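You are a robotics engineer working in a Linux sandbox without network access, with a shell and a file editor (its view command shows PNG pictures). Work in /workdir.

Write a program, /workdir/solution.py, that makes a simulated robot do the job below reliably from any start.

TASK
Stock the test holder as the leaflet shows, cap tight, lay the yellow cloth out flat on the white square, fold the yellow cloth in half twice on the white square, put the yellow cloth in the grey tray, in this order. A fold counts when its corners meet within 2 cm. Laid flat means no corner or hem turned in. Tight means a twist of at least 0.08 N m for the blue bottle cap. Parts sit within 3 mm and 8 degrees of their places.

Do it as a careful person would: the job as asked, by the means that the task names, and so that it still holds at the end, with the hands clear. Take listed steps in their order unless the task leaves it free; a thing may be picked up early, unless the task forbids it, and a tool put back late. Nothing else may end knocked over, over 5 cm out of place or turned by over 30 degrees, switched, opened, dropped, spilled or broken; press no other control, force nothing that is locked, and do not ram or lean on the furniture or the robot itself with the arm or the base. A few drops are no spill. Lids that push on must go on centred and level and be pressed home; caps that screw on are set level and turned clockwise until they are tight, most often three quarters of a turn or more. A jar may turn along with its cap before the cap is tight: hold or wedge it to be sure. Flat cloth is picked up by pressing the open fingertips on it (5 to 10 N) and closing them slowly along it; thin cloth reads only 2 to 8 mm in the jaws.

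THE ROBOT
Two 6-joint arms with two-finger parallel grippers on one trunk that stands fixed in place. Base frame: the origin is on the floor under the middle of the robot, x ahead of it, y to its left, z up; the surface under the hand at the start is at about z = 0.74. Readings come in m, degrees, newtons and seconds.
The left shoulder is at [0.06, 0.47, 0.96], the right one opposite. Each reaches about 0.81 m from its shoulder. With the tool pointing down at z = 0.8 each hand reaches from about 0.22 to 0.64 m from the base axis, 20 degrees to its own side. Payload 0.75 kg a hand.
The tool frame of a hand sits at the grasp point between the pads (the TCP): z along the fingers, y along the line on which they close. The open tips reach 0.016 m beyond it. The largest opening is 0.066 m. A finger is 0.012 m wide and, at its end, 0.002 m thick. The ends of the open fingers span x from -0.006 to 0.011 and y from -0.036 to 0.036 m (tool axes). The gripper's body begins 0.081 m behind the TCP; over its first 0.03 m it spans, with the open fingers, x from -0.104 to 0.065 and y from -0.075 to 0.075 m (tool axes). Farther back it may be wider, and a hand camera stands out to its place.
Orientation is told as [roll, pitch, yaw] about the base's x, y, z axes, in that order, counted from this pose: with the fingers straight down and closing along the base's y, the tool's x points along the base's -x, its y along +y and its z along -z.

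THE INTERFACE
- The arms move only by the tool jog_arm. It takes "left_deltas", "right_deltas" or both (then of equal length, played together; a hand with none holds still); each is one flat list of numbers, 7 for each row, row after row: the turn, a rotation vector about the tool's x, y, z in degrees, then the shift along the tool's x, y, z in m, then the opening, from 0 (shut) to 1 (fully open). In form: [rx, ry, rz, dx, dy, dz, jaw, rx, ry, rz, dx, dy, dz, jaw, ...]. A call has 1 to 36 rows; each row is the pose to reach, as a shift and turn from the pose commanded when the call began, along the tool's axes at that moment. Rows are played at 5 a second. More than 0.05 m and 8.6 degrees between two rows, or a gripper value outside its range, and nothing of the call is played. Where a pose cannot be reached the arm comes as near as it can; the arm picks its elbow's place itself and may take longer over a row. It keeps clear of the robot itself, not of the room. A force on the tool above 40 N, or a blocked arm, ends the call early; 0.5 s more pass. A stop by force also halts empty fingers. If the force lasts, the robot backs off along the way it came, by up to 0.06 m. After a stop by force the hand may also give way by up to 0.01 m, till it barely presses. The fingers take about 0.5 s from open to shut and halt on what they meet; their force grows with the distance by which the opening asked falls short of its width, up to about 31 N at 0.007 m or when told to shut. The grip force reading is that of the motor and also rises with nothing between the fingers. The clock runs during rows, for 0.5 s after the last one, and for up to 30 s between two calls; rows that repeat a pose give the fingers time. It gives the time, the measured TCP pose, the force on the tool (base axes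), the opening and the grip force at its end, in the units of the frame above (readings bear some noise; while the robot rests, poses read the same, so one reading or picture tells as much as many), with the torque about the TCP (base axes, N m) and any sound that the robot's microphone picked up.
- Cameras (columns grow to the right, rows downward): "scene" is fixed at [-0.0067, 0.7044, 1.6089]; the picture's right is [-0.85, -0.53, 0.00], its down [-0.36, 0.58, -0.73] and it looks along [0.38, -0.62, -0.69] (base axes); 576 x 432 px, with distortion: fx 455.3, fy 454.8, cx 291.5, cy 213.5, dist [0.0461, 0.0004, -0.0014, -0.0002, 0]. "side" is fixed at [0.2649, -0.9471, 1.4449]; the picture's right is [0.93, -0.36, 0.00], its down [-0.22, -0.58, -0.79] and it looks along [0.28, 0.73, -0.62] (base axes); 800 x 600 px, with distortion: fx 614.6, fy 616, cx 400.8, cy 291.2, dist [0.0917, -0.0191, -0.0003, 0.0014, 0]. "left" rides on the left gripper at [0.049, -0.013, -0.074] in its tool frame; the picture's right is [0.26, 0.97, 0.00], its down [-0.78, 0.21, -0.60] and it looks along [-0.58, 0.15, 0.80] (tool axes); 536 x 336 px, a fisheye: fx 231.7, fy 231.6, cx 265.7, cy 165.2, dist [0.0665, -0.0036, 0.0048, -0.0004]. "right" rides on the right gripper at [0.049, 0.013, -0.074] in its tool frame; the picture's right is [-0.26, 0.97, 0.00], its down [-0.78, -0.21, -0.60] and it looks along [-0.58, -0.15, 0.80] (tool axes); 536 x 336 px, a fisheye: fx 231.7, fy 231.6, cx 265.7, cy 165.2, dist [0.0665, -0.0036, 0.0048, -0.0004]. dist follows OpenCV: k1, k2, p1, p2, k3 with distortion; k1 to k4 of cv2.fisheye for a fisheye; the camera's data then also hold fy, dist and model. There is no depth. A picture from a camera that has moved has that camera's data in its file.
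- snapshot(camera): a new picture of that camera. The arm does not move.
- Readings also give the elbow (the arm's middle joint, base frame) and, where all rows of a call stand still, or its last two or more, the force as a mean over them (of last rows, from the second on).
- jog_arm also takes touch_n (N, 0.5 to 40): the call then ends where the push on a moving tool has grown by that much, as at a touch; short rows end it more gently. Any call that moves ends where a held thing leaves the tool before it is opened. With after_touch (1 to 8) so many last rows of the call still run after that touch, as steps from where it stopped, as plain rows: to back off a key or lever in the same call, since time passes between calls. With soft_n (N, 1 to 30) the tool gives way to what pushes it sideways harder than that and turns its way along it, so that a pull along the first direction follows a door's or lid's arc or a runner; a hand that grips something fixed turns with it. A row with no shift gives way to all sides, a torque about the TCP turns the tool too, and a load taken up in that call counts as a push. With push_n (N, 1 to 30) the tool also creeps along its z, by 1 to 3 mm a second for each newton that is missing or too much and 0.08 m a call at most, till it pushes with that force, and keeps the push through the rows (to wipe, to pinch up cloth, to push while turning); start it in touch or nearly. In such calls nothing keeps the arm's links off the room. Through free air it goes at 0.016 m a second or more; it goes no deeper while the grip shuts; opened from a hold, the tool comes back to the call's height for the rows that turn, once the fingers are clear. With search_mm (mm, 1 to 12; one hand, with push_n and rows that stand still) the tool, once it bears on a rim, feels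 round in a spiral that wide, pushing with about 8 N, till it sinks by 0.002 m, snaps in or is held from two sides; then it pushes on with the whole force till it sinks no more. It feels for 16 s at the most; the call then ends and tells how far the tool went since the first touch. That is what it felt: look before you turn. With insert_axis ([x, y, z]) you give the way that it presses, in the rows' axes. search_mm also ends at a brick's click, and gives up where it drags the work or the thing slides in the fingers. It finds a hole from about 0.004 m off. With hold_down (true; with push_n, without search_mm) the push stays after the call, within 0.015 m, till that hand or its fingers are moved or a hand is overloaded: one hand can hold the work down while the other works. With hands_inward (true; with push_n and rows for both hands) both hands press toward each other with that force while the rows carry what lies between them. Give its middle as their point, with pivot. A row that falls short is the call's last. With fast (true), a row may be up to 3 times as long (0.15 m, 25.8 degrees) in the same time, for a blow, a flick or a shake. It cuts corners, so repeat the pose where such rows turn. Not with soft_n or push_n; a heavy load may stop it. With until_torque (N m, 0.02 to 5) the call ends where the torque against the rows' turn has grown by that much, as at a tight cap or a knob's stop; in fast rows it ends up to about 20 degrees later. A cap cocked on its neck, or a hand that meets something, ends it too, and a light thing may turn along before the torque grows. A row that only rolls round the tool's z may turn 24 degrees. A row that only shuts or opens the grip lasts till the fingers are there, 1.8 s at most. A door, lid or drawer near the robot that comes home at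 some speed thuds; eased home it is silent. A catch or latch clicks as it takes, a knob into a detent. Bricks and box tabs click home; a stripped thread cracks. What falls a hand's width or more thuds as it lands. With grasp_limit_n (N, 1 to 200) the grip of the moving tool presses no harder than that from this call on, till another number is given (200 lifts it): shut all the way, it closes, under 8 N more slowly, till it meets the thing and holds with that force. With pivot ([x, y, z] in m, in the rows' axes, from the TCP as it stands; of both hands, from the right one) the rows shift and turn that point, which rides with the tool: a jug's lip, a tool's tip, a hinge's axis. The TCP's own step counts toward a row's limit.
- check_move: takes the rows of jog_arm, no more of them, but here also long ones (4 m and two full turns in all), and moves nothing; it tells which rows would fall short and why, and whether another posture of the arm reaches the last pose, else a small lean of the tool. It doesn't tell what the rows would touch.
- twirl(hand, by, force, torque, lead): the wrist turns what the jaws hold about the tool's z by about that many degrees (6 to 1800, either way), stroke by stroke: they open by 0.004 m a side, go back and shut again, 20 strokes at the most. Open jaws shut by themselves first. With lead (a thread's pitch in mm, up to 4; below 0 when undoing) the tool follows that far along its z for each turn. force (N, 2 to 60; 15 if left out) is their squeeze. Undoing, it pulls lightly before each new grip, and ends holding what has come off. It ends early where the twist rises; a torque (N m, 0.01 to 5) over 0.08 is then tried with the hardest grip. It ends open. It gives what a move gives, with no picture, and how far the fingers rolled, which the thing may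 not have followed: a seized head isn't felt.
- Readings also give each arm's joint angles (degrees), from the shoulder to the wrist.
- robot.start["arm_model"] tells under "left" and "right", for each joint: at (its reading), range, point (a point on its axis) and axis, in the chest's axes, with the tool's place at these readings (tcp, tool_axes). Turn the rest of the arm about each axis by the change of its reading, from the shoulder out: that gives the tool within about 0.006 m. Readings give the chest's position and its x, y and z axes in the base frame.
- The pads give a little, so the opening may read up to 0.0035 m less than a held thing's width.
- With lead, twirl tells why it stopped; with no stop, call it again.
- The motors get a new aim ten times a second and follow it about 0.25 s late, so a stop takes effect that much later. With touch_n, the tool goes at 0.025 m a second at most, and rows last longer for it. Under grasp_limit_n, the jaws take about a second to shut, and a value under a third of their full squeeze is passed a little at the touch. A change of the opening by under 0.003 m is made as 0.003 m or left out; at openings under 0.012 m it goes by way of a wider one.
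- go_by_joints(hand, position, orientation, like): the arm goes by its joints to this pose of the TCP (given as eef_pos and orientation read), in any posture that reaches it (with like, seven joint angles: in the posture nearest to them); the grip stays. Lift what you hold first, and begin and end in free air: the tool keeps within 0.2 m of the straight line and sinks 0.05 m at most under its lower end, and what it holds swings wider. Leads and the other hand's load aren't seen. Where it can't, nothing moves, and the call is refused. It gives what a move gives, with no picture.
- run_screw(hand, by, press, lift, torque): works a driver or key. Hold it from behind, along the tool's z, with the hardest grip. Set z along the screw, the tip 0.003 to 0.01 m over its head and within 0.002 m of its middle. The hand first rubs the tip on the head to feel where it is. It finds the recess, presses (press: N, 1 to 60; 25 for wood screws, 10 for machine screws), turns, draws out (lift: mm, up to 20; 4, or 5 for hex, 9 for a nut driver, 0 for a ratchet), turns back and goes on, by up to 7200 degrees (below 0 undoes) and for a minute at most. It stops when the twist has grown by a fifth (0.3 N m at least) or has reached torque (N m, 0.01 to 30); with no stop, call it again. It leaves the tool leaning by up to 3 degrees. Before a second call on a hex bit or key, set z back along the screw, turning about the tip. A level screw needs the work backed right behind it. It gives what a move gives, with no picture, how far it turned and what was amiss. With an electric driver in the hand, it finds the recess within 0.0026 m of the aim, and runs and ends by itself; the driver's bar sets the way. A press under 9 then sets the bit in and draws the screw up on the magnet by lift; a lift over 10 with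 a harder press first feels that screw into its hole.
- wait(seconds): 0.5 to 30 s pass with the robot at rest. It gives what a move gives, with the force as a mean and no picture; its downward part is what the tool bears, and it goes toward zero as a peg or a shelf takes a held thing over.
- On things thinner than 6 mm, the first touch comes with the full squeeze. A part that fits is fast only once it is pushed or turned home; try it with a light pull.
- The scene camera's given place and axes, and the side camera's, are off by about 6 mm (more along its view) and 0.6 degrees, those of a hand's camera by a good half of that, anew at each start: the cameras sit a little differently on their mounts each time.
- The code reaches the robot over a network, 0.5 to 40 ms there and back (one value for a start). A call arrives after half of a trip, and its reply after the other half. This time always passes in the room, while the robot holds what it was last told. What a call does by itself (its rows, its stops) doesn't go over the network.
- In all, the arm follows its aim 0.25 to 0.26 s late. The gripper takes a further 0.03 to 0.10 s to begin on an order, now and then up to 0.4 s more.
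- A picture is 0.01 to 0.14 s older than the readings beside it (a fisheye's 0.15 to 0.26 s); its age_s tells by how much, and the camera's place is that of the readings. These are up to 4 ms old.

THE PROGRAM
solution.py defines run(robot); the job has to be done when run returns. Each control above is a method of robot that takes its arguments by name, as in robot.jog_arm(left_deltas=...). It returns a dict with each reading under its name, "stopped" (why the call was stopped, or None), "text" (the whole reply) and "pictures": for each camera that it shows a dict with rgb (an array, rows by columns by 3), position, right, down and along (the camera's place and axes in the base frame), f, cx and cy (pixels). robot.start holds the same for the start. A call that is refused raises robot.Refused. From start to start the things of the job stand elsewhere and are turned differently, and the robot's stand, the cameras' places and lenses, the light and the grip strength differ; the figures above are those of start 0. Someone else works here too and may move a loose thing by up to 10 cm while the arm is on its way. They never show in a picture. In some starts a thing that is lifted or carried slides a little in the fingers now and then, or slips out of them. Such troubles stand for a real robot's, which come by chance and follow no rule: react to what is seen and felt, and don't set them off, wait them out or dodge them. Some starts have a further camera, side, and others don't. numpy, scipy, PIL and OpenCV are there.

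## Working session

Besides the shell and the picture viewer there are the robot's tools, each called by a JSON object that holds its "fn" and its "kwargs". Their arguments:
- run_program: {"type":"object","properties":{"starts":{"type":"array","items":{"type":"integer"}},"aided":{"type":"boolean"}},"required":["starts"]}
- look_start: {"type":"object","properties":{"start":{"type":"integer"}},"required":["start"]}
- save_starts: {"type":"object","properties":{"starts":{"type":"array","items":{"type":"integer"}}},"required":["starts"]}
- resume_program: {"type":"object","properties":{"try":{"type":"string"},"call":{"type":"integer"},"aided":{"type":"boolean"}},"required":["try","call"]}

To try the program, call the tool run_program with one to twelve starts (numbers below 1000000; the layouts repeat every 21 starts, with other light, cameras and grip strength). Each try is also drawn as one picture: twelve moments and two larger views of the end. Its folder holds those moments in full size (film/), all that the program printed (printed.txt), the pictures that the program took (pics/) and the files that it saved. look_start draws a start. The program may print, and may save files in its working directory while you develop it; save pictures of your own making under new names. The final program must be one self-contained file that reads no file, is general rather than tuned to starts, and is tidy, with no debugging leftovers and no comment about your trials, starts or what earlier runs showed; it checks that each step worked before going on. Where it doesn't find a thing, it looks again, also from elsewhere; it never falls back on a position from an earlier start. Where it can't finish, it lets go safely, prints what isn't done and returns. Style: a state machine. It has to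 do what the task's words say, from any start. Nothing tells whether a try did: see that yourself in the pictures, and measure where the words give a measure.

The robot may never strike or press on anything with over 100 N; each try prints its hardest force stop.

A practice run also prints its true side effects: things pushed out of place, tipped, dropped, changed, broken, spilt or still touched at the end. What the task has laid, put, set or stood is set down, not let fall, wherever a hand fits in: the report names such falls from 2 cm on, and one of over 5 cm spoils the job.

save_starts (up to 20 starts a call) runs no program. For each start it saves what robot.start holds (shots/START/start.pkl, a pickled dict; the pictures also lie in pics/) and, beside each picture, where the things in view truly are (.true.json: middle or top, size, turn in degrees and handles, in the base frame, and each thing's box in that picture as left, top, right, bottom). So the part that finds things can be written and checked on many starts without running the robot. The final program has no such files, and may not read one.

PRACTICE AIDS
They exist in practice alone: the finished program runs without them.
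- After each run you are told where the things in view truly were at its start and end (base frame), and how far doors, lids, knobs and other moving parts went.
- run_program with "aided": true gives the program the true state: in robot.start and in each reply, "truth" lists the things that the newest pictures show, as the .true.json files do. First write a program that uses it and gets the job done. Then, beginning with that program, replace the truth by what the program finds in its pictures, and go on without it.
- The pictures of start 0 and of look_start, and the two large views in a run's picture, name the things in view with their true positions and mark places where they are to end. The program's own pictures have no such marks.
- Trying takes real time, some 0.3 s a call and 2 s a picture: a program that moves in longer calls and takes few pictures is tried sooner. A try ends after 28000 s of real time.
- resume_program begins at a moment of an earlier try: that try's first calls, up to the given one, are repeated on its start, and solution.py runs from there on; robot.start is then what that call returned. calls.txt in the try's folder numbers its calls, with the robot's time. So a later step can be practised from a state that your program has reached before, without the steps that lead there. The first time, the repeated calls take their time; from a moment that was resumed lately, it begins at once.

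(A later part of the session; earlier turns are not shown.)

```bash
cd /workdir; sed -n 520,829p src/i_cloth.py
```

```text
        heading, self.middle = (0, home) if self.away else (180, np.array([hands.place.square.origin[0] - 0.055, home[1]]))
        aloft = home - [0.02, 0.0]
        self.rise = [(self.here, 0.05, 0.0), (0.7 * self.here + 0.3 * aloft, 0.16, 0.3), (aloft, self.HEIGHT - 0.02, 1.0)]
        landing = self.landing(self.middle + flat(heading) * CLOTH_SIDE / 2, heading)
        for run in (0.26, 0.24, 0.23, 0.22, 0.21):
            start = self.touch - self.way * run
            start[0] = np.clip(start[0], 0.26, 0.61)
            self.fall = [(start, self.HEIGHT, 1.0), (start + self.way * 0.015, 0.205, 1.0)] + landing
            if self.ways(self.fall, max(self.width, 0.2))[0]:
                break
        self.rate(self.rise + self.fall + self.glide_end(), max(self.width, 0.2))

    @classmethod
    def plan(cls, hands, outline, tips, home):
        options = []
        for ends in (tips, tips[::-1]):
            along = heading_of(ends[0].point - ends[1].point)
            if abs(wrap(90 - along)) < 125:
                options += itertools.product(*(hands.pinches(arm, outline, tip.point, along)[:5] for arm, tip in zip(hands.place.arms, ends)))
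        options = [pair for pair in sorted(options, key=lambda pair: pair[0].cost + pair[1].cost)
                   if Arm.gap_to(*hands.place.arms, *(pinch.arm.joints_for(*pinch.pose) for pinch in pair)) > 0.028]
        return cls.best((cls(hands, outline, pair, home) for pair in options[:10]), "lay the cloth down", 1)

    def run(self):
        hands = self.hands
        hands.take(self.pinches, retry=True)
        self.follow(self.rise, self.width, 0.035)
        width = hands.stretch() + 0.002
        if not self.works(self.ways(self.fall + self.glide_end(), width)[0], {arm: arm.pose for arm in hands.place.arms}):
            width = max(self.width, 0.2)
        self.follow(self.fall[:-1], width, 0.028)
        self.follow(self.fall[-1:], width, 0.01)
        self.let_go(width)


class Lift(Course):
    """Lifts the heaped cloth clear of everything and sets it down elsewhere."""

    def __init__(self, hands, pinch, middle):
        super().__init__(hands, [pinch], 0.0)
        self.middle, arm = middle, pinch.arm
        over = [xy - flat(arm.heading_to(xy)) * max(arm.distance_to(xy) - 0.6, 0) for xy in (self.here, middle)]
        self.stations = [(self.here, 0.1, 0.0), (over[0], 0.3, 0.0), (over[1], 0.3, 0.0), (middle, 0.04, 0.0)]
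        self.rate(self.stations)

    @classmethod
    def plan(cls, hands, outline, middle):
        pinches = [pinch for arm in hands.place.arms for pinch in hands.pinches(arm, outline, outline.centre, arm.heading_to(outline.centre))]
        return cls.best((cls(hands, pinch, middle) for pinch in sorted(pinches, key=lambda pinch: pinch.cost)), "lift the cloth", 1)

    def run(self):
        self.hands.take(self.pinches, retry=False)
        self.follow(self.stations, 0.0, 0.03)
        self.hands.lead(self.ways([(self.middle, 0.1, 0.0)], 0.0)[0], step=0.012, opening=Arm.MAX_OPENING)


class Slide(Course):
    """Presses the shut fingertips on the cloth and draws it along, or only its upper half if it is folded."""

    INSIDE, PUSH, DRAG, TRAIL = 0.02, 3.5, 3.0, 0.22
    HALF_DIAGONAL = CLOTH_SIDE / np.sqrt(2)

    def __init__(self, hands, pinches, end, turn=0.0, middle=None):
        super().__init__(hands, pinches, turn)
        self.end, self.middle = end, middle
        self.rate([(end, 0.0, 1.0), (end, 0.06, 1.0)])

    @classmethod
    def between(cls, hands, spot, end, *outcome):
        arm = min(hands.place.arms, key=lambda arm: max(arm.distance_to(spot), arm.distance_to(end)))
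        for heading in arm.heading_to((spot + end) / 2) + np.array([0, 30, -30]):
            yield cls(hands, [Pinch(hands, arm, spot, heading, spot - end)], end, *outcome)

    @classmethod
    def by_far_hem(cls, hands, outline, aim):
        """Both hands draw the cloth away from the robot, which unrolls a near hem that is turned under."""
        ahead = outline.axis_near(0)
        corners = [outline.corner(ahead + side) for side in (45, -45)]
        spots = [corner - flat(ahead + side) * cls.INSIDE for corner, side in zip(corners, (45, -45))]
        here, turn = np.mean(spots, 0), wrap(90 - heading_of(corners[0] - corners[1]))
        behind = np.array([cls.HALF_DIAGONAL - cls.INSIDE, 0.0]) / np.sqrt(2)

        def courses():
            for run, share in itertools.product((0.075, 0.06, 0.045), (1.0, 0.5, 0.0)):
                end = np.array([here[0] + run, here[1] + np.clip(aim[1] - here[1], -0.4 * run, 0.4 * run) * share])
                pinches = [Pinch(hands, arm, spot, arm.heading_to(spot + (end - here) / 2), here - end) for arm, spot in zip(hands.place.arms, spots)]
                yield cls(hands, pinches, end, turn, end - behind)

        return cls.best(courses(), "draw the cloth out", 1)

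    @classmethod
    def options(cls, tip, outward, aim, least):
        """The slides by a corner, each with a cost for what it leaves to be done. The cloth swings in as a trailer does."""
        spot = tip.point - flat(outward) * cls.INSIDE
        for swerve, run in itertools.product(np.arange(-24, 25, 4), np.arange(least, 0.2, 0.005)):
            turn = swerve - 2 * np.degrees(np.arctan(np.tan(np.radians(swerve / 2)) * np.exp(-run / cls.TRAIL)))
            end, diagonals = spot + run * flat(outward + swerve), np.array([flat(outward + turn + side) for side in (0, 90)])
            middle = end - diagonals[0] * (cls.HALF_DIAGONAL - cls.INSIDE)
            short, long = np.sort(np.abs(diagonals @ (aim - middle)))
            cost = short / 0.01 + 3 * ramp(long, 0.003, 0.025) + (long + run) / 0.1 + abs(wrap(4 * (outward + turn - 45))) / 12
            yield cost + abs(swerve) / 20, spot, end, turn, middle, middle + cls.HALF_DIAGONAL * np.vstack([diagonals, -diagonals])

    @classmethod
    def by_corner(cls, hands, outline, aim, lies_flat):
        """Bring the open cloth toward an aim; if it is not flat yet, far enough to pull its hems out."""
        place, options = hands.place, []
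        for tip in (tip for tip in outline.tips if tip.oddness < 0.8):
            outward = outline.axis_near(heading_of(-tip.inward) - 45) + 45
            options += [(cost + 2 * tip.oddness * (not lies_flat), *rest) for cost, *rest in cls.options(tip, outward, aim, 0.015 if lies_flat else 0.07)]

        def courses():
            for _, spot, end, turn, middle, corners in sorted(options, key=lambda option: option[0]):
                hems = hands.point(np.linspace(corners, np.roll(corners, 1, 0), 8), 0.008)
                if (any(max(arm.distance_to(spot), arm.distance_to(end)) < 0.72 for arm in place.arms)
                        and place.room_at(hems, cloth=False).min() > 0 and place.square.own(hems)[..., 0].min() > -Square.HALF - 0.04):
                    yield from cls.between(hands, spot, end, turn, middle)

        return cls.best(itertools.islice(courses(), 90), "slide the cloth", 1)

    def run(self):
        hands, inward = self.hands, self.pinches[0].inward
        poses, goals = {pinch.arm: pinch.pose for pinch in self.pinches}, self.poses_at((self.end, 0.0, 1.0), self.width)
        hands.hover(poses, 0.004)
        hands.shift(poses, UP * 0.003, step=0.015)
        play({arm: [arm.command_to_push(arm.joints_for(*pose, margin=-9.0), -UP * self.PUSH)] for arm, pose in poses.items()})
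        note("pressed", *[(hands.tip(pinch.arm) - hands.point(pinch.spot)) * 1e3 for pinch in self.pinches])
        aims = dict(goals)
        for _ in range(4):
            hands.shift(aims, 0.0, step=0.01, force=-UP * self.PUSH - inward * self.DRAG)
            shorts = {arm: at_height((p - arm.pose[0])[:2], 0.0) for arm, (p, _) in goals.items()}
            note("short", *[short * 1e3 for short in shorts.values()])
            if max(-short @ inward for short in shorts.values()) < 0.003 * len(poses):
                break
            aims = {arm: (p + shorts[arm], R) for arm, (p, R) in aims.items()}
        hands.lead(self.ways([(self.end, 0.02, 1.0), (self.end, 0.06, 1.0)], self.width)[0], step=0.025)


class Spreading:
    """Chooses the steps that lead to a flat cloth on the square. It is opened up at a home where both hands reach
    it well, and slid from there to its aim."""

    def __init__(self, hands):
        self.hands, self.tried = hands, []
        self.steps = self.slides = 0
        self.was_flat = False
        square = hands.place.square.origin[:2]
        for share in np.linspace(0, 1, 5):
            self.aim = square - [0.02 * share, 0.006 + 0.016 * share]
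            if hands.pose(hands.place.arms[1], hands.point(self.aim - [0.0, 0.1]), 90, True)[1]:
                break
        self.home = np.array([min(square[0] + 0.015, 0.45), min(self.aim[1] - 0.06, 0.04)])

    @property
    def lenient(self):
        """A corner's tip that keeps standing up after many steps, or that a slide has raised, is let be."""
        return self.steps > 6 or self.was_flat

    def slide(self, outline, lies_flat):
        if outline.share > 0.8 and abs(outline.axis_near(0)) < 25 and self.slides < (6 if lies_flat else 1):
            with contextlib.suppress(NoWay):
                return Slide.by_corner(self.hands, outline, self.aim, lies_flat)

    def lay(self, outline):
        """The likeliest way to lay the cloth out by one of its hems; toward the robot is better than away from it."""
        best = np.inf, None
        for cost, *tips in outline.hems(self.tried)[:5] if norm(outline.centre - self.home) < 0.13 or outline.share > 0.6 else ():
            if cost > min(best[0] - 1, 7):
                break
            with contextlib.suppress(Failed):
                lay = Lay.plan(self.hands, outline, tips, self.home)
                best = min(best, (cost + 0.4 * lay.cost + 1.8 * lay.away * ramp(outline.share, 0.4, 0.7), lay), key=lambda option: option[0])
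        return best[1]

    def fetch(self, outline):
        """A way to bring the cloth home: it is lifted off the tray, or drawn over the bench."""
        middle = self.home if norm(outline.centre - self.home) > 0.05 else self.home + [0.0, 0.08]
        if np.abs(self.hands.place.tray.own(self.hands.point(outline.centre))[:2]).max() < Tray.HALF + 0.03:
            return Lift.plan(self.hands, outline, middle)
        return Tow.plan(self.hands, outline, middle, self.tried)

    def step(self, outline):
        """Do the next step. Gives where the cloth should then be."""
        lies_flat = outline.lies_flat(self.lenient)
        course = lies_flat and self.slide(outline, True) or self.lay(outline)
        if not course or isinstance(course, Lay) and course.away:
            course = self.slide(outline, lies_flat) or course or self.fetch(outline)
        note(course=course)
        self.slides = self.slides + 1 if isinstance(course, Slide) else 0
        self.steps, self.was_flat = self.steps + 1, lies_flat and self.slides > 0
        self.tried += [pinch.spot for pinch in course.pinches]
        course.run()
        self.tried = [self.hands.tip(pinch.arm)[:2] for pinch in course.pinches]
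        return course.middle


class Fold(Course):
    """Lifts the cloth along its middle, so that its halves hang together, and lays them down along a heading."""

    def __init__(self, hands, pinches, turn, heading, edge):
        super().__init__(hands, pinches, turn)
        self.way, hang = flat(heading), CLOTH_SIDE / 2 - hands.OPENING / 2
        self.end = edge - self.way * hands.OPENING / 2
        start = self.end - self.way * (hang + 0.06)
        self.rise = [(self.here, 0.03, 0.0), (self.here, hang + 0.02, 0.0), (start, hang + 0.03, 1.0)]
        self.fall = [(self.end - self.way * 0.02, 0.024, 1.0), (self.end, 0.01, 1.0)]
        self.leave = [(self.end + self.way * ahead, height, 1.0) for ahead, height in ((0.01, 0.01), (0.028, 0.01), (0.028, 0.06))]
        self.rate(self.rise + self.fall + self.leave)

    @classmethod
    def first(cls, hands, outline, middle):
        """Both hands take the ends of the fold line; the fold comes to lie toward the robot."""
        along, choices = outline.axis_near(0), []
        for arm, side in zip(hands.place.arms, (along + 90, along - 90)):
            spot = outline.midway(outline.centre + flat(side) * (outline.reach(outline.centre, side) - 0.025), along)
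            spot = spot + flat(side) * (min(outline.reach(spot + flat(along) * hands.OPENING * half, side) for half in (0.5, -0.5)) - 0.012)
            choices.append([Pinch(hands, arm, spot, side + change + flip, -flat(side)) for change in (0, 8, -8, 16, -16) for flip in (0, 180)])
            for pinch in choices[-1]:
                pinch.cost += abs(wrap(2 * (pinch.heading - side))) / 24
        pairs = sorted(itertools.product(*choices), key=lambda pair: pair[0].cost + pair[1].cost)
        edge = middle - [CLOTH_SIDE / 2 - 0.005, 0.0]
        return cls.best((cls(hands, pair, -along, 180, edge) for pair in pairs[:12]), "fold the cloth", 2)

    def run(self):
        hands = self.hands
        hands.take(self.pinches, retry=False)
        self.follow(self.rise, self.width + 0.004, 0.02)
        self.follow(self.fall, self.width + 0.004, 0.018)
        hands.lead(self.ways(self.leave[:1], self.width + 0.004)[0], opening=0.02)
        hands.lead(self.ways(self.leave[1:], self.width + 0.004)[0], step=0.012)


class Flip(Course):
    """Takes one end of the once folded cloth and lays it over on the other."""

    DROP, OFF_MIDDLE, SHORT = 0.0014, 0.012, 0.0

    def __init__(self, hands, pinch, edge, length):
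        super().__init__(hands, [pinch], 0.0)
        end = length - pinch.INSIDE - self.SHORT

        def stations(*rows):
            return [(edge + pinch.inward[:2] * run, height, 0.0, tilt * pinch.sense) for run, height, tilt in rows]

        self.over = stations((pinch.INSIDE, 0.012, 12), (pinch.INSIDE + 0.03, 0.05, 12), (length / 2, 0.068, 10))
        self.down = stations((end - 0.035, 0.048, 4), (end - 0.008, 0.022, 4), (end, 0.014, 4))
        self.leave = stations((end - 0.015, 0.02, 4), (end - 0.005, 0.07, 4))
        self.rate(self.over + self.down + self.leave)

    @classmethod
    def plan(cls, hands, outline):
        along = outline.axis_near(-90)
        middle = outline.midway(outline.centre, along + 90) + flat(along + 90) * cls.OFF_MIDDLE
        back, ahead = outline.reach(middle, along + 180), outline.reach(middle, along)
        edge = middle - flat(along) * back
        pinches = [EdgePinch(hands, arm, edge, along, side, cls.DROP) for arm in hands.place.arms for side in (90, -90)]
        return cls.best((cls(hands, pinch, edge, back + ahead) for pinch in pinches), "fold the cloth again", 2)

    def run(self):
        hands, pinch = self.hands, self.pinches[0]
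        pinch.take()
        self.follow(self.over, 0.0, 0.015)
        self.follow(self.down, 0.0, 0.012)
        hands.lead(self.ways(self.leave[:1], 0.0)[0], step=0.006, opening=0.06)
        hands.lead(self.ways(self.leave[1:], 0.0)[0], step=0.02)


class Stow(Course):
    """Takes the folded cloth by an edge, and lays it into the tray along a heading, the same side up."""

    DROP, ALL_LAYERS = 0.0016, 0.0045

    def __init__(self, hands, pinch, length, heading):
        super().__init__(hands, [pinch], wrap(heading + 180 - heading_of(pinch.inward)))
        inward, way, hang, tilt = pinch.inward[:2], flat(heading), length - pinch.INSIDE, pinch.tilt_at(0.0)
        tray = hands.place.tray.origin[:2]
        rim, end = tray - way * Tray.HALF, tray + way * (length / 2 - pinch.INSIDE + 0.003)
        self.rise = [(self.here, 0.012, 0.0, tilt), (self.here + inward * 0.012, 0.05, 0.0, tilt / 2)]
        self.carry = [(self.here + inward * 0.01 - [0.0, 0.07], 0.05, 0.3), (rim - way * 0.18, 0.05, 1.0)]
        self.fall = [(rim - way * 0.05, 0.055, 1.0), (rim + way * 0.02, 0.055, 1.0), (end - way * 0.02, 0.03, 1.0), (end, 0.014, 1.0)]
        self.leave = [(end + way * 0.012, 0.009, 1.0), (end + way * 0.012, 0.07, 1.0)]
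        self.rate(self.rise + self.carry + self.fall + self.leave)

    @classmethod
    def plan(cls, hands, outline):
        arm = min(hands.place.arms, key=lambda arm: arm.distance_to(hands.place.tray.origin))
        inward, heading = outline.axis_near(0), wrap(4 * heading_of(hands.place.tray.axes[:, 0])) / 4 - 90
        options = []
        for aside in (0.0, 0.008, 0.016, 0.024):
            middle = outline.midway(outline.centre, inward + 90) - flat(inward + 90) * aside
            back, ahead = outline.reach(middle, inward + 180), outline.reach(middle, inward)
            for side in (90, -90):
                pinch = EdgePinch(hands, arm, middle - flat(inward) * back, inward, side, cls.DROP)
                pinch.cost += aside / 0.01
                options += [(pinch, back + ahead, heading)] * bool(pinch.pose)
        options.sort(key=lambda option: option[0].cost)
        return cls.best((cls(hands, *option) for option in options), "reach the tray")

    def run(self):
        hands, pinch = self.hands, self.pinches[0]
        pinch.take()
        self.follow(self.rise[:1], 0.0, 0.012)
        if pinch.arm.opening < self.ALL_LAYERS:
            hands.lead({pinch.arm: [(pinch.pose[0] + UP * 0.008, pinch.pose[1])]}, step=0.005, opening=pinch.span)
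            hands.shift({pinch.arm: pinch.pose}, UP * 0.06)
            raise Moved("the fingers did not get all the layers")
        self.follow(self.rise[1:], 0.0, 0.012)
        self.follow(self.carry, 0.0, 0.025)
        self.follow(self.fall, 0.0, 0.012)
        hands.lead(self.ways(self.leave[:1], 0.0)[0], opening=0.04, rest=3)
        hands.lead(self.ways(self.leave[1:], 0.0)[0], step=0.015)
```

```bash
cd /workdir; cat src/j_job.py; cat exp/x2.py; cat exp/y0.py; cat exp/y1.py
```

```text
# ---------------------------------------------------------------- the job

class Job:
    """The state machine. Each state does one step, checks it, and gives the state that follows.

    survey -> choose_part -> pick_up -> (drag | set_down | seat | put_cap_on -> tighten_cap) -> check_part -> choose_part ...
    -> inspect_cloth -> (spread | fold | fold_again -> smooth | match_corners | stow) -> inspect_cloth ... -> check_holder -> finish

    A fault in any state leads to recover, and from there to a new look at the bench or at the cloth.
    """

    MOST_SURVEYS, MOST_CLOTH_LOOKS = 12, 40
    SURVEY_SHIFTS = np.array([[0.0, 0.0, 0.0], [-0.02, 0.04, 0.01], [0.01, -0.04, 0.02]])

    def __init__(self, robot):
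        self.place = Workplace(robot)
        self.hands = Hands(self.place)
        self.goal = self.carry = self.spreading = self.outline = self.overlap = self.cloth_at = None
        self.cap_tight = self.stowed = False
        self.folds = -1
        self.surveys = self.misses = self.nudges = self.cloth_looks = 0

    def run(self):
        state = self.survey
        while state:
            note(state=state)
            try:
                state = state()
            except Exception as fault:
                print(f"{state.__name__.replace('_', ' ')}: {fault}")
                note(fault=fault)
                state = self.recover

    def open_goals(self):
        return [goal for goal in self.place.goals if goal not in self.place.seated or goal.shape is CAP and not self.cap_tight]

    @property
    def stocked(self):
        return bool(self.place.goals) and not self.open_goals()

    # ---- the holder

    def survey(self):
        place = self.place
        if self.surveys == self.MOST_SURVEYS:
            return self.finish
        self.surveys += 1
        views = place.look_round(self.SURVEY_SHIFTS[(self.surveys - 1) % len(self.SURVEY_SHIFTS)])
        if not place.calibrated:
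            place.calibrate(views)
        place.find_fixtures(views)
        place.take_stock(views)
        self.cap_tight &= place.goals[1] in place.seated
        self.spreading = self.spreading or Spreading(self.hands)
        if place.heap.any():
            self.cloth_at = np.median(BENCH_GRID.xy[place.heap > 0], axis=0)
        note(survey=self)
        return self.choose_part

    def choose_part(self):
        """Plan the next carry for the first part of the leaflet that is not yet in its place."""
        place = self.place
        if self.stocked:
            return self.inspect_cloth
        self.goal = goal = self.open_goals()[0]
        if goal in place.seated:
            place.seated.remove(goal)
            place.loose.append(Body(CAP, goal.at(0.002)))
        parts = sorted((part for part in place.loose if part.shape is goal.shape), key=lambda part: norm(part.middle - goal.foot))
        for roomy, part in itertools.product((True, False), parts):
            with contextlib.suppress(Failed):
                self.carry = Carry(place, Planner(place, part, goal, roomy).next_transfer())
                note(carry=self.carry)
                return self.pick_up
        self.misses += 1
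        print(f"the {goal.shape.name} is " + ("out of reach" if parts else "not to be seen"))
        return self.survey if self.misses % 2 else self.uncover

    def uncover(self):
        """Lift the cloth aside, for a part may lie under it or too near it."""
        place, outline = self.place, self.hands.find(self.cloth_spots(), 0.003)
        spots = [self.spreading.home + [x, y] for x in (-0.07, 0.0) for y in (-0.1, -0.05, 0.0, 0.05, 0.1)]
        things = [outline.centre, place.tray.origin[:2]] + [part.middle[:2] for part in place.loose]
        self.cloth_at = max(spots, key=lambda spot: norm(np.array(things) - spot).min())
        Lift.plan(self.hands, outline, self.cloth_at).run()
        return self.survey

    def pick_up(self):
        transfer = self.carry.transfer
        self.carry.pick_up()
        self.misses = 0
        if self.carry.way_nearer() is not None:
            return self.drag
        if transfer.target is not self.goal:
            return self.set_down
        if self.goal.shape is not CAP:
            return self.seat
        return self.tighten_cap if norm(transfer.part.foot - self.goal.foot) < 0.003 else self.put_cap_on

    def drag(self):
        self.carry.drag(self.carry.way_nearer())
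        return self.survey

    def set_down(self):
        self.carry.set_down()
        return self.choose_part

    def seat(self):
        self.carry.seat()
        return self.check_part

    def put_cap_on(self):
        self.carry.set_on_bottle()
        return self.tighten_cap

    def tighten_cap(self):
        self.carry.held = None
        self.cap_tight = Capping(self.place, self.carry.arm).tighten()
        self.carry.let_go()
        return self.check_part

    def check_part(self):
        if not self.place.sits([self.place.look(self.carry.arm)], self.goal):
            raise Moved(f"the {self.goal.shape.name} is not seen in its place")
        self.place.seated.append(self.goal)
        if self.goal.shape is CAP and not self.cap_tight:
            raise Failed("the cap is not tight yet")
        return self.choose_part

    # ---- the cloth

    def cloth_spots(self):
        square, tray = self.place.square.origin[:2], self.place.tray.origin[:2]
        return [spot for spot in (self.cloth_at, (square + tray) / 2, square, tray) if spot is not None]

    def inspect_cloth(self):
        place = self.place
        if self.cloth_looks == self.MOST_CLOTH_LOOKS:
            return self.finish
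        self.cloth_looks += 1
        place.heap[:] = 0.0
        self.outline = outline = self.hands.find(self.cloth_spots(), 0.003 + 0.002 * (max(self.folds, 0) + bool(self.overlap)))
        self.cloth_at = outline.centre
        note(outline=outline, job=self)
        return self.match_corners if self.overlap else self.judge_cloth

    def judge_cloth(self):
        """Each fold counts only if the stage before it was seen on the square."""
        place, folds, hems = self.place, self.outline.folds(self.spreading.lenient), self.hands.point(self.outline.border)
        on_square = np.abs(place.square.own(hems)[:, :2]).max() < Square.HALF + (0.012 if folds else 0.007)
        if folds == self.folds == 2:
            self.stowed = np.abs(place.tray.own(hems)[:, :2]).max() < Tray.HALF + 0.006
            return self.check_holder if self.stowed else self.stow
        self.stowed = False
        if folds is not None and folds <= self.folds + 1 and on_square:
            self.folds = folds
            return (self.fold, self.fold_again, self.stow)[folds]
        self.folds = -1
        return self.spread

    def spread(self):
        self.cloth_at = self.spreading.step(self.outline)
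        return self.inspect_cloth

    def fold(self):
        return self.follow(lambda: Fold.first(self.hands, self.outline, self.spreading.aim), self.outline.centre - [0.05, 0.0])

    def fold_again(self):
        self.overlap, self.nudges = Overlap(self.outline), 0
        return self.follow(lambda: Flip.plan(self.hands, self.outline), self.outline.centre - [0.0, 0.06], self.smooth)

    def smooth(self):
        overlap = self.overlap
        for aside in (Flip.OFF_MIDDLE, 0.045):
            with contextlib.suppress(NoWay):
                Stroke.plan(self.hands, overlap.end + flat(overlap.along + 90) * aside, overlap.along).run()
        return self.inspect_cloth

    def match_corners(self):
        """Slide the upper half until its corners lie on those of the lower."""
        overlap, miss = self.overlap, self.overlap.miss(self.outline)
        if self.outline.share < 0.38 and norm(miss) > 0.007 + 0.0015 * self.nudges:
            if self.nudges < 4 and norm(miss) < 0.06:
                self.nudges += 1
                spot = overlap.point - flat(overlap.along + 90) * 0.01 + miss / 2
                return self.follow(lambda: Course.best(Slide.between(self.hands, spot, spot - miss), "match the corners", 1), self.cloth_at)
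            self.folds = -1
        self.overlap = None
        return self.judge_cloth

    def stow(self):
        self.place.find_tray()
        return self.follow(lambda: Stow.plan(self.hands, self.outline), self.place.tray.origin[:2])

    def follow(self, plan, end, then=None):
        """Run a course with the cloth; where there is none from how it lies, it is laid out anew."""
        try:
            course = plan()
        except NoWay as fault:
            print(fault)
            self.folds, self.overlap = -1, None
            return self.spread
        note(course=course)
        course.run()
        self.cloth_at = end
        return then or self.inspect_cloth

    # ---- the end

    def check_holder(self):
        place = self.place
        views = place.look_at(place.holder.origin)
        place.seated = [goal for goal in place.goals if place.sits(views, goal)]
        return self.finish if self.stocked else self.survey

    def put_down(self):
        if self.carry and self.carry.held:
                self.carry.put_back()
            self.carry.held = None
        for arm in self.place.arms:
                self.place.free(arm)

    def recover(self):
        self.put_down()
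        return self.inspect_cloth if self.stocked else self.survey

    def finish(self):
        self.put_down()
            self.place.park_both()
        steps = {"stock the test holder": self.place.goals and len(self.place.seated) == len(self.place.goals),
                 "tighten the cap": self.cap_tight, "lay the cloth out flat": self.folds >= 0,
                 "fold the cloth twice": self.folds == 2, "put the cloth in the tray": self.stowed}
        left = [step for step, done in steps.items() if not done]
        print("Not done: " + ", ".join(left) if left else "The job is done.")


def run(robot):
    Job(robot).run()

# ---- batch experiment
ST=int(re.search(r'start(\d+)',os.getcwd()).group(1)) if 'start' in os.getcwd() else 0; T0=time.time()
CLOTH_ONLY={38:'6n',41:'9n',59:'9s',62:'6s',89:'9n',47:'6n',68:'6s',26:'9s',80:'9n',83:'6n'}; VAR={**CLOTH_ONLY,29:'9n',22:'6n'}.get(ST,'6n')
Stroke.RISE=int(VAR[0])/1e3; Flip.SHORT={'n':0,'s':0.015}[VAR[1]]
def minutes(): return (time.time()-T0)/60
if ST in CLOTH_ONLY:
    def _choose(self):
        W=self.place; W.loose=[b for b in W.loose if b.middle[1]<-0.17 or b.middle[0]>0.66]; return self.inspect_cloth
    _choose.__name__='choose_part'; Job.choose_part=_choose; Job.stocked=property(lambda s:bool(s.place.goals))
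def _check(self):
    print('STOWED',round(minutes(),1)); O=self.outline; h=O.axis_near(-90); ref.update(o=O.centre+flat(h)*O.reach(O.centre,h),w=flat(h))
    for aside in (0,0.03):
        try: Stroke.plan(self.hands,ref['o']+flat(h+90)*aside,h).run()
        except NoWay: print('no tray stroke')
    self.inspect_cloth(); return None
_check.__name__='check_holder'; Job.check_holder=_check
ref=dict(o=np.zeros(2),w=flat(0))
def rel(label,arms):
    origin,way=ref['o'],ref['w']; rb=D.rb; t=rb.tag; rb.tag='snap '+label
    for a in arms[::-1]: rb.snapshot(camera=a.hand)
    rb.tag=t; c=thing('yellow cloth'); a=arms[0]; H=D.job.hands
    if not c: print('    ',label,'no truth'); return
    C=np.array(c['own_corners']); n=np.array([-way[1],way[0]]); f=lambda X:mm([(X[:2]-origin)@way,(X[:2]-origin)@n,X[2]-.74])
    print('    ',label,len(rb.log),'top',mm(c['top_z']-.74),'corners',*[f(x) for x in C],'max',mm(max(norm(x-y) for x in C for y in C)))
def after(cls,name,label,arm,before=None):
    old=getattr(cls,name)
    def new(self,*a):
        if before: before(self,*a)
        r=old(self,*a)
        if label(self,*a): rel(label(self,*a),[arm(self)])
        return r
    setattr(cls,name,new)
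first=lambda s:s.pinches[0].arm
def _f(s): print('   VAR',VAR,round(minutes(),1),'length',mm(D.job.overlap.length)); ref.update(o=D.job.overlap.end,w=flat(D.job.overlap.along))
after(Flip,'run',lambda s:'released',first,_f)
after(Stroke,'run',lambda s:'stroke '+s.arm.hand[0]+str(round(wrap(heading_of(-s.inward)))),lambda s:s.arm)
after(Slide,'run',lambda s:D.job.overlap and 'nudged '+str(mm([(s.end-s.here)@ref['w'],(s.end-s.here)@[-ref['w'][1],ref['w'][0]]])),first)
after(Stow,'follow',lambda s,st,*a:'carried' if st is s.carry else 'rise' if st[0] is s.rise[1] else None,first)
after(Stow,'run',lambda s:'left',first,lambda s:ref.update(o=s.hands.place.tray.origin[:2],w=flat(-90)))

# ---- resumed experiments
ST=int(re.search(r'start(\d+)',os.getcwd()).group(1)) if 'start' in os.getcwd() else 0; T0=time.time()
def minutes(): return (time.time()-T0)/60
ref=dict(o=np.zeros(2),w=flat(0))
def rel(label,arms):
    origin,way=ref['o'],ref['w']; rb=D.rb; t=rb.tag; rb.tag='snap '+label
    for a in arms[::-1]: rb.snapshot(camera=a.hand)
    rb.tag=t; c=thing('yellow cloth'); H=D.job.hands
    if not c: print('    ',label,'no truth'); return
    C=np.array(c['own_corners']); n=np.array([-way[1],way[0]]); f=lambda X:str(mm([(X[:2]-origin)@way,(X[:2]-origin)@n,X[2]-.74])).replace(' ','')
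    print('    ',label,len(rb.log),'tip',f(H.tip(arms[0])),round(arms[0].opening*1e3,1),'open',c['lies_open'],'top',mm(c['top_z']-.74),*[f(x) for x in C],'max',mm(max(norm(x-y) for x in C for y in C)))
def look(J):
    J.inspect_cloth(); return J.outline
def cached(J):
    f=f'/workdir/cal/o{ST}_{D.base}.pkl'; J.place.heap[:]=0
    if os.path.exists(f):
        O=J.outline=Outline.__new__(Outline); O.mask=pickle.load(open(f,'rb')); O.whole=True; O.measure(); return O
    O=look(J); pickle.dump(O.mask,open(f,'wb')); return O
def watch(hands,arm,target,heads=(-55,-70,-90)):
    W=hands.place
    for d in (0.2,0.24,0.28,0.32,0.36,0.4):
        for h in heads:
            p=hands.point(target+flat(h)*d,0.085); R=tool_axes(h+180,12)
            if arm.joints_for(p,R) is not None and W.clearance([(p,R)],0.066,cloth=False)[0]>0.012:
                with contextlib.suppress(Failed): W.travel(arm,(p,R),opening=0.066); return
def EXP(J):
    H=J.hands; W=J.place; O=cached(J)
    if O.share>0.7:
        C=Slide.by_far_hem(H,O,J.spreading.aim); note(course=C); C.run(); J.cloth_at=C.middle; look(J)
    else:
        arm=W.arms[0]; along=O.axis_near(0); ref.update(o=O.centre,w=flat(along))
        for push,off in ((8,0.0),(16,0.0)):
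            Hands.PUSH=push; P=min((Pinch(H,arm,O.centre+flat(along)*off,along+f,flat(0)) for f in (0,180)),key=lambda p:p.cost); poses={arm:P.pose}
            H.hover(poses,H.OPENING); watch(H,W.arms[1],O.centre,(0,-20,-40,-55,-70,-90)); H.nip(poses,H.OPENING); H.shift(poses,UP*0.06,step=0.015); rel(f'up{push}',W.arms); H.shift(poses,UP*0.005,step=0.015); H.open_out(poses); rel('left',W.arms)
    print('MIN',minutes(),time.time())
```

```bash
cd /workdir; cat src/b_arm.py
```

```text
# ---------------------------------------------------------------- arms

# A finger at some places along the tool's z: its span in x, and its inner and outer face beyond the opening.
FINGER = 0.001 * np.array([[-80, -24, 24, 7.0, 26.0], [-52, -28, 29, 6.5, 26.0], [-36, -21, 20, 5.0, 23.5],
                           [10, -2.5, 9, 0.5, 4.0], [16, -0.5, 8, 0.0, 2.0]]).T


HAND_BALLS = 0.001 * np.array([[3, 0, 0, 25], [0, 0, -45, 45], [0, -50, -90, 36], [0, 50, -90, 36], [0, 0, -100, 45],
                               [48, 0, -85, 32], [-80, 0, -105, 38], [-80, 0, -135, 38]])


def finger_distance(X, opening):
    """Roughly how far points, in tool axes, lie from the fingers."""
    x, y, z = X[..., 0], np.abs(X[..., 1]) - opening / 2, X[..., 2]
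    low, high, inner, outer = (np.interp(z, FINGER[0], column) for column in FINGER[1:])
    return np.maximum.reduce([low - x, x - high, inner - y, y - outer, z - FINGER[0, -1]])


def hand_points(opening):
    """Points all over a hand, in tool axes, and the room that each should keep."""
    fingers = [[x, side * (y + opening / 2), z] for z in (0.016, 0.01, 0.002, -0.008, -0.02, -0.036, -0.052, -0.07)
               for low, high, *faces in [[np.interp(z, FINGER[0], column) for column in FINGER[1:]]]
               for x in np.linspace(low, high, 4) for y in faces for side in (-1, 1)]
    blocks = [((-25, 25), range(-75, 76, 25), (-78, -103)), ((40, 65), (-25, 0, 25), (-80, -100)),
              ((-108, -85, -60), (-28, 0, 28), (-98, -140)), ((-38, 0, 38), (-38, 0, 38), (-140, -200))]
    body = 0.001 * np.array([point for block in blocks for point in itertools.product(*block)])
    return np.vstack([fingers, body]), np.r_[np.zeros(len(fingers)), np.full(len(body), 0.008)]


class Chain:
    """The kinematics of one arm, as its motors tell them."""

    USED = [0, 1, 3, 4, 5, 6]
    MASSES = np.array([0.79, 0.32, 0.41, 0.12, 0.6])

    def __init__(self, model, chest, chest_axes):
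        self.zero = np.radians(np.array(model["at"])[self.USED])
        self.limits = np.radians(np.array(model["range"])[self.USED])
        self.points = np.array(model["point"])[self.USED] @ chest_axes + chest
        self.axes = unit(np.array(model["axis"])[self.USED] @ chest_axes)
        self.tcp = np.array(model["tcp"]) @ chest_axes + chest
        self.tool = nearest_rotation((np.array(model["tool_axes"]) @ chest_axes).T)
        self.shoulder = self.points[1]

    def frames(self, q):
        R, t, axes, points = np.eye(3), np.zeros(3), np.empty((6, 3)), np.empty((6, 3))
        for j in range(6):
            axes[j], points[j] = R @ self.axes[j], R @ self.points[j] + t
            R = R @ rotation(self.axes[j] * (q[j] - self.zero[j]))
            t = points[j] - R @ self.points[j]
        return R @ self.tcp + t, R @ self.tool, axes, points

    def pose(self, q):
        return self.frames(q)[:2]

    def jacobian(self, q, point=None):
        p, _, axes, points = self.frames(q)
        return np.vstack([np.cross(axes, (p if point is None else point) - points).T, axes.T])

    def posture(self, p, R):
        """Joint angles with the elbow up and the wrist bent down that come near a pose."""
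        wrist = p - R[:, 2] * norm(self.tcp - self.points[4])
        span = wrist - self.shoulder
        upper, fore = self.points[2] - self.shoulder, self.points[4] - self.points[2]
        a, b, c = norm(upper), norm(fore), norm(span)
        if not abs(a - b) + 0.1 < c < a + b - 0.002:
            return None
        out = unit(at_height(upper + fore, 0.0))
        slope = lambda v: np.arctan2(v[2], v @ out)
        upper_slope = np.arcsin(span[2] / c) + np.arccos((a * a + c * c - b * b) / (2 * a * c))
        fore_slope = np.arcsin(span[2] / c) - np.arccos((b * b + c * c - a * a) / (2 * b * c))
        q = self.zero.copy()
        q[0] += np.radians(wrap(heading_of(span) - heading_of(out))) * np.sign(self.axes[0, 2])
        q[1] += slope(upper) - upper_slope
        q[2] += slope(fore) - fore_slope - (slope(upper) - upper_slope)
        q[3:] = 0.0
        _, straight, axes, _ = self.frames(q)
        forward, across = straight[:, 2], axes[4]
        bend = np.cross(forward, R[:, 2])
        q[4] = np.arctan2(norm(bend), forward @ R[:, 2])
        q[3] = np.arctan2(np.cross(across, bend) @ axes[3], across @ bend)
        _, unrolled, axes, _ = self.frames(q)
        q[5] = np.arctan2(np.cross(unrolled[:, 0], R[:, 0]) @ axes[5], unrolled[:, 0] @ R[:, 0])
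        return q

    def weight_torque(self, q):
        _, R, axes, points = self.frames(q)
        middles = np.vstack([(points[1:5] + points[2:6]) / 2, points[5] + R @ [-0.015, 0.0, 0.01]])
        return np.array([axes[j] @ np.cross(middles[j - 1:] - points[j], -9.81 * UP).T @ self.MASSES[j - 1:]
                         for j in (1, 2)])


class Arm:
    """One arm. Poses are true poses: the calibrated joint offsets, sag and friction are allowed for."""

    STEP, STEP_DEGREES = 0.04, 7.5
    MAX_OPENING = 0.066
    GIVE = np.radians([0.55, 0.3, 0.25, 1.2, 1.2, 5.7])
    LEAST, MOST = np.radians([[-180, -180, 11, -123, 7, -180], [78, 180, 180, 123, 180, 180]])

    def __init__(self, robot, hand):
        start = robot.start
        self.robot, self.hand = robot, hand
        self.chain = Chain(start["arm_model"][hand], np.array(start["chest position"]), np.array(start["chest axes"]))
        self.offsets, self.touches = np.zeros(6), []
        self.jaw = 1.0
        self.read(start, astray=True)

    def read(self, reply, astray=False):
        """Take in a reply; `astray` tells that the call has left the commanded pose unknown."""
        self.reply = reply
        self.opening, self.squeeze = reply[self.hand + "_opening"], reply[self.hand + "_gripper_force"]
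        self.force = np.array(reply.get(self.hand + "_mean force", reply[self.hand + "_wrist_force"]))
        q = np.radians(np.array(reply[self.hand + "_joint angles"])[Chain.USED])
        p, R = self.chain.pose(q)
        weights = np.array([1, 1, 1, 0.15, 0.15, 0.15])
        J = self.chain.jacobian(q) * weights[:, None]
        miss = np.r_[reply[self.hand + "_eef_pos"] - p, turn_of(from_angles(reply[self.hand + "_orientation"]) @ R.T)] * weights
        self.q = q + np.linalg.solve(J.T @ J + 0.15 ** 2 * np.eye(6), J.T @ miss)
        self.stopped = reply.get("stopped") or ("held back" if self.hand + " hand out of reach" in reply.get("text", "") else None)
        if astray or self.stopped:
            self.command, self.astray = self.q - self.lag(self.q, 0), True

    def check_stop(self):
        """A call may end because something left the fingers; any other stop is a fault."""
        if self.stopped and "left the tool" not in self.stopped:
            raise Failed(f"the {self.hand} arm was {self.stopped}")

    @property
    def pose(self):
        return self.chain.pose(self.q + self.offsets)

    def joints_for(self, p, R, margin=3.0):
        """Motor angles for a true pose, or None where it is out of reach."""
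        q = self.chain.posture(np.asarray(p, float), R)
        if q is None:
            return None
        q = q - self.offsets
        low, high = np.maximum(self.chain.limits[:, 0], self.LEAST), np.minimum(self.chain.limits[:, 1], self.MOST)
        return q if min((q - low).min(), (high - q).min()) > np.radians(margin) else None

    def strain(self, q):
        """A cost for postures near the ends of the arm's range."""
        elbow, twist, bend, roll = np.abs(np.degrees(q[2:]))
        return ramp(elbow, 45, 14) + ramp(bend, 30, 10) + 0.4 * ramp(twist, 20, 120) + 0.3 * ramp(roll, 0, 180) ** 2

    def bulk(self, q):
        """Balls that cover the arm from the elbow on: their middles and radii."""
        p, R, _, joints = self.chain.frames(q + self.offsets)
        links = np.vstack([np.linspace(joints[2], joints[4], 9), np.linspace(joints[4], p - R[:, 2] * 0.13, 4)])
        return np.vstack([p + HAND_BALLS[:, :3] @ R.T, links]), np.r_[HAND_BALLS[:, 3], np.full(len(links), 0.05)]

    def gap_to(self, other, q, other_q):
        """The room between two arms at some motor angles."""
        (mine, my_radii), (theirs, their_radii) = self.bulk(q), other.bulk(other_q)
        return (norm(mine[:, None] - theirs) - my_radii[:, None] - their_radii).min()

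    def heading_to(self, point):
        return heading_of(np.asarray(point)[:2] - self.chain.shoulder[:2])

    def distance_to(self, point):
        return norm(np.asarray(point)[..., :2] - self.chain.shoulder[:2])

    def lag(self, q, direction):
        """How far the joints rest from their command after moving in a direction (-1 to 1 for each)."""
        shoulder, elbow = self.chain.weight_torque(q)
        sag = np.array([0.0, 0.171 * shoulder, 0.163 * elbow, 0.0, 0.03, 0.0])
        friction = np.array([0.26, 0.101 * abs(shoulder), 0.40, 0.10, 0.08, 0.32])
        return np.radians(sag - friction * direction)

    def commands_for(self, path):
        """Joint commands that lead along a path of motor angles."""
        commands, before, middle = [], self.q, self.lag(self.q, 0)
        direction = np.clip((self.q - self.command - middle) / (self.lag(self.q, 1) - middle), -1, 1)
        for q in path:
            direction = np.clip(direction + (q - before) / np.radians(0.06), -1, 1)
            commands.append(q - self.lag(q, direction))
            before = q
        return commands

    def command_to_push(self, q, force):
        """The joint command with which the tool, held up at some motor angles, pushes with a force."""
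        torque = np.asarray(force) @ self.chain.jacobian(q)[:3]
        return q - self.lag(q, np.clip(torque / 0.3, -1, 1)) + self.GIVE * torque

    def swing(self, q):
        """Go by the joints, through free air; the commanded pose is known afterwards."""
        command = q - self.lag(q, np.clip((q - self.q) / np.radians(0.06), -1, 1))
        p, R = self.chain.pose(command)
        try:
            reply = self.robot.go_by_joints(hand=self.hand, position=p.tolist(), orientation=to_angles(R).tolist(),
                                            like=np.insert(np.degrees(command), 2, 0.0).tolist())
        except self.robot.Refused as refusal:
            raise Failed(f"the {self.hand} arm finds no way ({refusal})")
        self.command, self.astray = command, False
        self.read(reply)

    def rows_for(self, commands, jaws):
        p0, R0 = self.chain.pose(self.command)
        rows = []
        for command, jaw in zip(commands, jaws):
            p, R = self.chain.pose(command)
            rows += [*np.degrees(turn_of(R0.T @ R)), *(R0.T @ (p - p0)), jaw]
        return [round(float(v), 6) for v in rows]

    def rows_needed(self, poses, step, start=None):
        """How many rows each straight line through some poses takes."""
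        poses = [start or self.pose] + list(poses)
        return [int(np.ceil(max(norm(p1 - p0) / step, np.degrees(norm(turn_of(R1 @ R0.T))) / self.STEP_DEGREES, 1e-6)))
                for (p0, R0), (p1, R1) in zip(poses, poses[1:])]

    def path_through(self, poses, counts=None, start=None):
        """Motor angles along straight lines through true poses, or None where one is out of reach."""
        counts = self.rows_needed(poses, self.STEP, start) if counts is None else counts
        path = [self.joints_for(*between(first, second, (k + 1) / count), margin=-2.0)
                for first, second, count in zip([start or self.pose] + list(poses), poses, counts) for k in range(count)]
        if any(q is None for q in path) or np.abs(np.diff([path[0]] + path, axis=0)).max() > 0.6:
            return None
        return path

    def move(self, poses, **options):
        return move({self: poses}, **options)

    def shift(self, vector, **options):
        p, R = self.pose
        return self.move([(p + vector, R)], **options)

    def bear(self, q, force):
        """Push with a force on what holds the tool up at some motor angles; without force, come to rest there."""
        return play({self: [self.command_to_push(q, force)]})

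    def roll(self, degrees):
        """Turn the last joint alone, clockwise as seen from the wrist. Gives the twist that it then reads."""
        count = int(np.ceil(abs(degrees) / 20))
        commands = [self.command + np.eye(6)[5] * np.radians(degrees) * (k + 1) / count for k in range(count)]
        reply = self.robot.jog_arm(**{self.hand + "_deltas": self.rows_for(commands, [self.jaw] * count)})
        self.command = commands[-1]
        self.read(reply)
        return -np.array(reply[self.hand + "_torque"]) @ self.pose[1][:, 2]

    def aim(self, own, goal, within=0.0004):
        """Bring a point that rides with the tool over a goal, by the wrist alone, whose joints stick least."""
        for _ in range(3):
            p, R = self.pose
            miss = (goal - p - R @ own)[:2]
            if norm(miss) < within:
                break
            J = self.chain.jacobian(self.q + self.offsets, p + R @ own)[:2, 3:5]
            change = np.zeros(6)
            change[3:5] = np.linalg.solve(J.T @ J + 0.015 ** 2 * np.eye(2), J.T @ miss)
            slack = self.commands_for([self.q + change])[0] - self.command
            play({self: [self.command + np.where(change * slack > change ** 2, slack, change) * (change != 0)]})

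    def grip(self, opening, rows=1, **options):
        """Set the fingers to an opening in metres, evenly over some rows."""
        jaws = np.linspace(self.jaw, np.clip(opening / self.MAX_OPENING, 0, 1), rows + 1)[1:]
        deltas = [v for jaw in jaws for v in [0.0] * 6 + [float(jaw)]]
        self.jaw = float(jaws[-1])
        self.read(self.robot.jog_arm(**{self.hand + "_deltas": deltas}, **options), astray="push_n" in options)

    def press(self, force, rows=3, **options):
        """Creep straight down until the tool pushes with a force."""
        self.grip(self.jaw * self.MAX_OPENING, rows, push_n=force, **options)

    def pause(self, seconds=0.5):
        self.read(self.robot.wait(seconds=seconds))


def play(commands, opening=None, **options):
    """Run joint commands of one arm, or of both side by side; tells whether nothing stopped them."""
    arms = list(commands)
    given = np.array([[arm.command] + list(commands[arm]) for arm in arms]).swapaxes(0, 1)
    rows = []
    for before, after in zip(given, given[1:]):
        count = max(arm.rows_needed([arm.chain.pose(b)], 0.045, arm.chain.pose(a))[0] for arm, a, b in zip(arms, before, after))
        rows += [before + (after - before) * (k + 1) / count for k in range(count)]
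    jaws = [np.linspace(arm.jaw, arm.jaw if opening is None else min(opening / arm.MAX_OPENING, 1), len(rows) + 1)[1:] for arm in arms]
    for k in range(0, len(rows), 36):
        part = np.array(rows[k:k + 36])
        reply = arms[0].robot.jog_arm(**{arm.hand + "_deltas": arm.rows_for(part[:, n], jaws[n][k:k + 36])
                                         for n, arm in enumerate(arms)}, **options)
        for n, arm in enumerate(arms):
            arm.command, arm.jaw = part[-1, n], float(jaws[n][k:k + 36][-1])
            arm.read(reply, astray="push_n" in options)
        if any(arm.stopped for arm in arms):
            return False
    return True


def move(ways, step=Arm.STEP, rest=0, force=np.zeros(3), **options):
    """Lead one hand, or both side by side, along straight lines through true poses, maybe pushing with a force."""
    counts = np.max([arm.rows_needed(poses, step) for arm, poses in ways.items()], axis=0)
    commands = {}
    for arm, poses in ways.items():
        path = arm.path_through(poses, counts)
        if path is None:
            raise Failed(f"the {arm.hand} hand has no straight way to {np.round(poses[-1][0], 3)}")
        commands[arm] = [command + arm.GIVE * (force @ arm.chain.jacobian(command)[:3])
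                         for command in arm.commands_for(path + path[-1:] * rest)]
    return play(commands, **options)
```

```bash
cd /workdir; for d in runs/048_start*; do echo == $d; grep -E "VAR|released|stroke [lr]|nudged|rise|carried|left [0-9]|edges" $d/out.txt | cut -c1-190; done | head -120; cat tools/cz.py tools/sh.py
```

```text
== runs/048_start22
== runs/048_start26
== runs/048_start29
== runs/048_start38
   VAR 6n 15.6 length 259
     released 248 top 35 corners [-166, 87, 1] [1, 69, 1] [-1, 71, 3] [-7, 57, 14] max 168
     stroke l-90 254 top 25 corners [-157, 83, 1] [1, 69, 1] [-1, 71, 3] [-6, 56, 14] max 159
     stroke l-90 260 top 26 corners [-157, 83, 1] [1, 69, 1] [-2, 72, 3] [-8, 52, 12] max 159
      edges [-7.  -4.  46.5  0. ]
== runs/048_start41
== runs/048_start47
   VAR 6n 20.4 length 257
     released 312 top 17 corners [-19, 65, 13] [-2, 59, 1] [-5, 58, 4] [-10, 64, 12] max 22
     stroke l-90 318 top 18 corners [-20, 64, 11] [-2, 59, 1] [-5, 58, 4] [-10, 64, 11] max 21
     stroke l-90 324 top 18 corners [-21, 65, 9] [-2, 59, 1] [-4, 58, 4] [-10, 64, 11] max 21
      edges [0.  8.  9.5 0. ]
     nudged [19, -8] 343 top 15 corners [3, 53, 11] [-2, 59, 1] [2, 55, 2] [1, 59, 11] max 13
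      edges [ 8.   0.  -0.5  0. ]
== runs/048_start59
   VAR 9s 11.6 length 264
     released 217 top 27 corners [2, 59, 13] [-23, 45, 27] [3, 66, 1] [-3, 62, 2] max 42
     stroke l-92 223 top 17 corners [3, 61, 4] [-18, 46, 16] [3, 66, 1] [-2, 63, 2] max 33
     stroke l-92 229 top 18 corners [2, 61, 4] [-19, 46, 18] [3, 66, 1] [-2, 63, 2] max 34
      edges [ 6. -2.  0.  2.]
     rise 259 top 69 corners [-409, 102, 2] [-426, 95, 13] [-407, 105, 1] [-411, 103, 2] max 25
     carried 261 top 81 corners [-311, 89, 1] [-307, 82, 6] [-415, 92, 1] [-384, 72, 1] max 109
     left 265 top 37 corners [-56, 68, 5] [-52, 68, 12] [-154, 33, 1] [-126, 30, 16] max 108
== runs/048_start62
   VAR 6s 24.9 length 259
     released 395 top 34 corners [-10, 71, 3] [-20, 33, 7] [-177, 79, 1] [5, 57, 1] max 184
     stroke l-91 401 top 32 corners [-11, 71, 3] [-19, 34, 7] [-176, 81, 1] [5, 57, 1] max 183
     stroke l-91 407 top 32 corners [-11, 72, 4] [-21, 36, 6] [-176, 81, 1] [5, 57, 1] max 183
      edges [ -6.   10.   62.5 -14. ]
== runs/048_start68
== runs/048_start80
   VAR 9n 15.9 length 261
     released 276 top 20 corners [8, 72, 13] [0, 63, 1] [-1, 64, 1] [18, 71, 12] max 23
     stroke l-90 282 top 21 corners [6, 74, 12] [0, 63, 1] [-1, 64, 1] [17, 71, 13] max 23
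     stroke l-90 288 top 22 corners [2, 78, 10] [0, 63, 1] [-1, 64, 1] [16, 71, 13] max 22
      edges [ 9.   8.  -4.5  4. ]
     nudged [-9, -4] 307 top 21 corners [2, 70, 10] [0, 63, 1] [-1, 64, 1] [16, 69, 11] max 20
      edges [ 6.   4.  -4.5  4. ]
== runs/048_start83
== runs/048_start89
"""cz.py cols half n run:call ... : the last n wrist views up to that call, zoomed on the cloth, true corners marked"""
import sys; sys.path.insert(0,'/workdir/tools')
from dev import *
ims=[];L=[]; cache={}; half=float(sys.argv[2]); n=int(sys.argv[3]); W=int(min(440,1760/int(sys.argv[1]))); H=W*3//4
for a in sys.argv[4:]:
    run,call=a.split(':'); call=int(call)
    if run not in cache: cache[run]=pickle.load(open(f'/workdir/runs/{run}/log.pkl','rb'))[1]
    sn=[(k,kw,r) for k,(nm,kw,r,tag) in enumerate(cache[run][:call]) if nm=='snapshot'][-n:]
    for k,kw,r in sn:
        p=r['pictures'][kw['camera']]; im=cv2.imdecode(p['rgb'],1)[...,::-1]
        t=[t for t in r.get('truth') or [] if t['name']=='yellow cloth']
        if not t: ims.append(np.zeros((H,W,3),np.uint8)); L.append('none'); continue
        c=np.array(t[0]['centre'])
        X=(c-p['position'])@np.stack([p['right'],p['down'],p['along']],1); u,v=Lens(p).pixels(X); h=half/norm(X)*p['f']; z=W/2/h
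        im=cv2.warpAffine(im,np.array([[z,0,W/2-z*u],[0,z,H/2-z*v]]),(W,H),flags=cv2.INTER_CUBIC)
        im=np.clip((im.astype(float)-60)*1.5,0,255).astype(np.uint8)
        ims.append(np.ascontiguousarray(im)); L.append(f"{run[9:]} {k+1} {kw['camera'][0]} top{round((t[0]['top_z']-.74)*1e3)}")
mont(ims,int(sys.argv[1]),'/workdir/view/b.png',labels=L)
"""montage of the top views saved by see(): sh.py cols size run..."""
import sys; sys.path.insert(0,'/workdir/tools')
from dev import *
def draw(s,size,half=0.2):
    c=s['centre']; k=size/2/half; g=CLOTH_GRID
    f=lambda X:np.stack([size/2-(np.asarray(X)[...,1]-c[1])*k,size/2-(np.asarray(X)[...,0]-c[0])*k],-1)
    u,v=np.meshgrid(np.arange(size),np.arange(size)); X=np.stack([c[0]-(v-size/2)/k,c[1]-(u-size/2)/k],-1)
    im=np.ascontiguousarray(sample(s['im'],(X-g.low)/g.cell)[...,::-1])
    cv2.polylines(im,[(f(s['border'])*8).astype(np.int32)],True,(0,0,120),1,cv2.LINE_AA,3)
    if s['true']:
        for p,col in zip(s['true']['own_corners'],[(0,0,255),(255,0,0),(255,0,255),(255,255,255)]): dots(im,f(p),col,3)
    for spot,h in s['marks']:
        d=toward(h+90)[:2]*0.015; cv2.line(im,tuple(f(spot+d).astype(int).tolist()),tuple(f(spot-d).astype(int).tolist()),(0,0,0),2)
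    return im
if __name__=='__main__':
    cols,size=int(sys.argv[1]),int(sys.argv[2]); ims=[];L=[]
    for run in sys.argv[3:]:
        run,_,sl=run.partition(':')
        S=pickle.load(open(f'/workdir/runs/{run}/shots.pkl','rb')); S=eval(f'S[{sl or ":"}]')
        for s in S: ims.append(draw(s,size)); L.append(f"{run[9:]} #{s['call']} {s['area']:.2f} {s['true']['lies_open'] if s['true'] else ''}")
        while len(ims)%cols and len(sys.argv)>4: ims.append(np.zeros((size,size,3),np.uint8)); L.append('')
    mont(ims,cols,'/workdir/view/a.png',labels=L)
```

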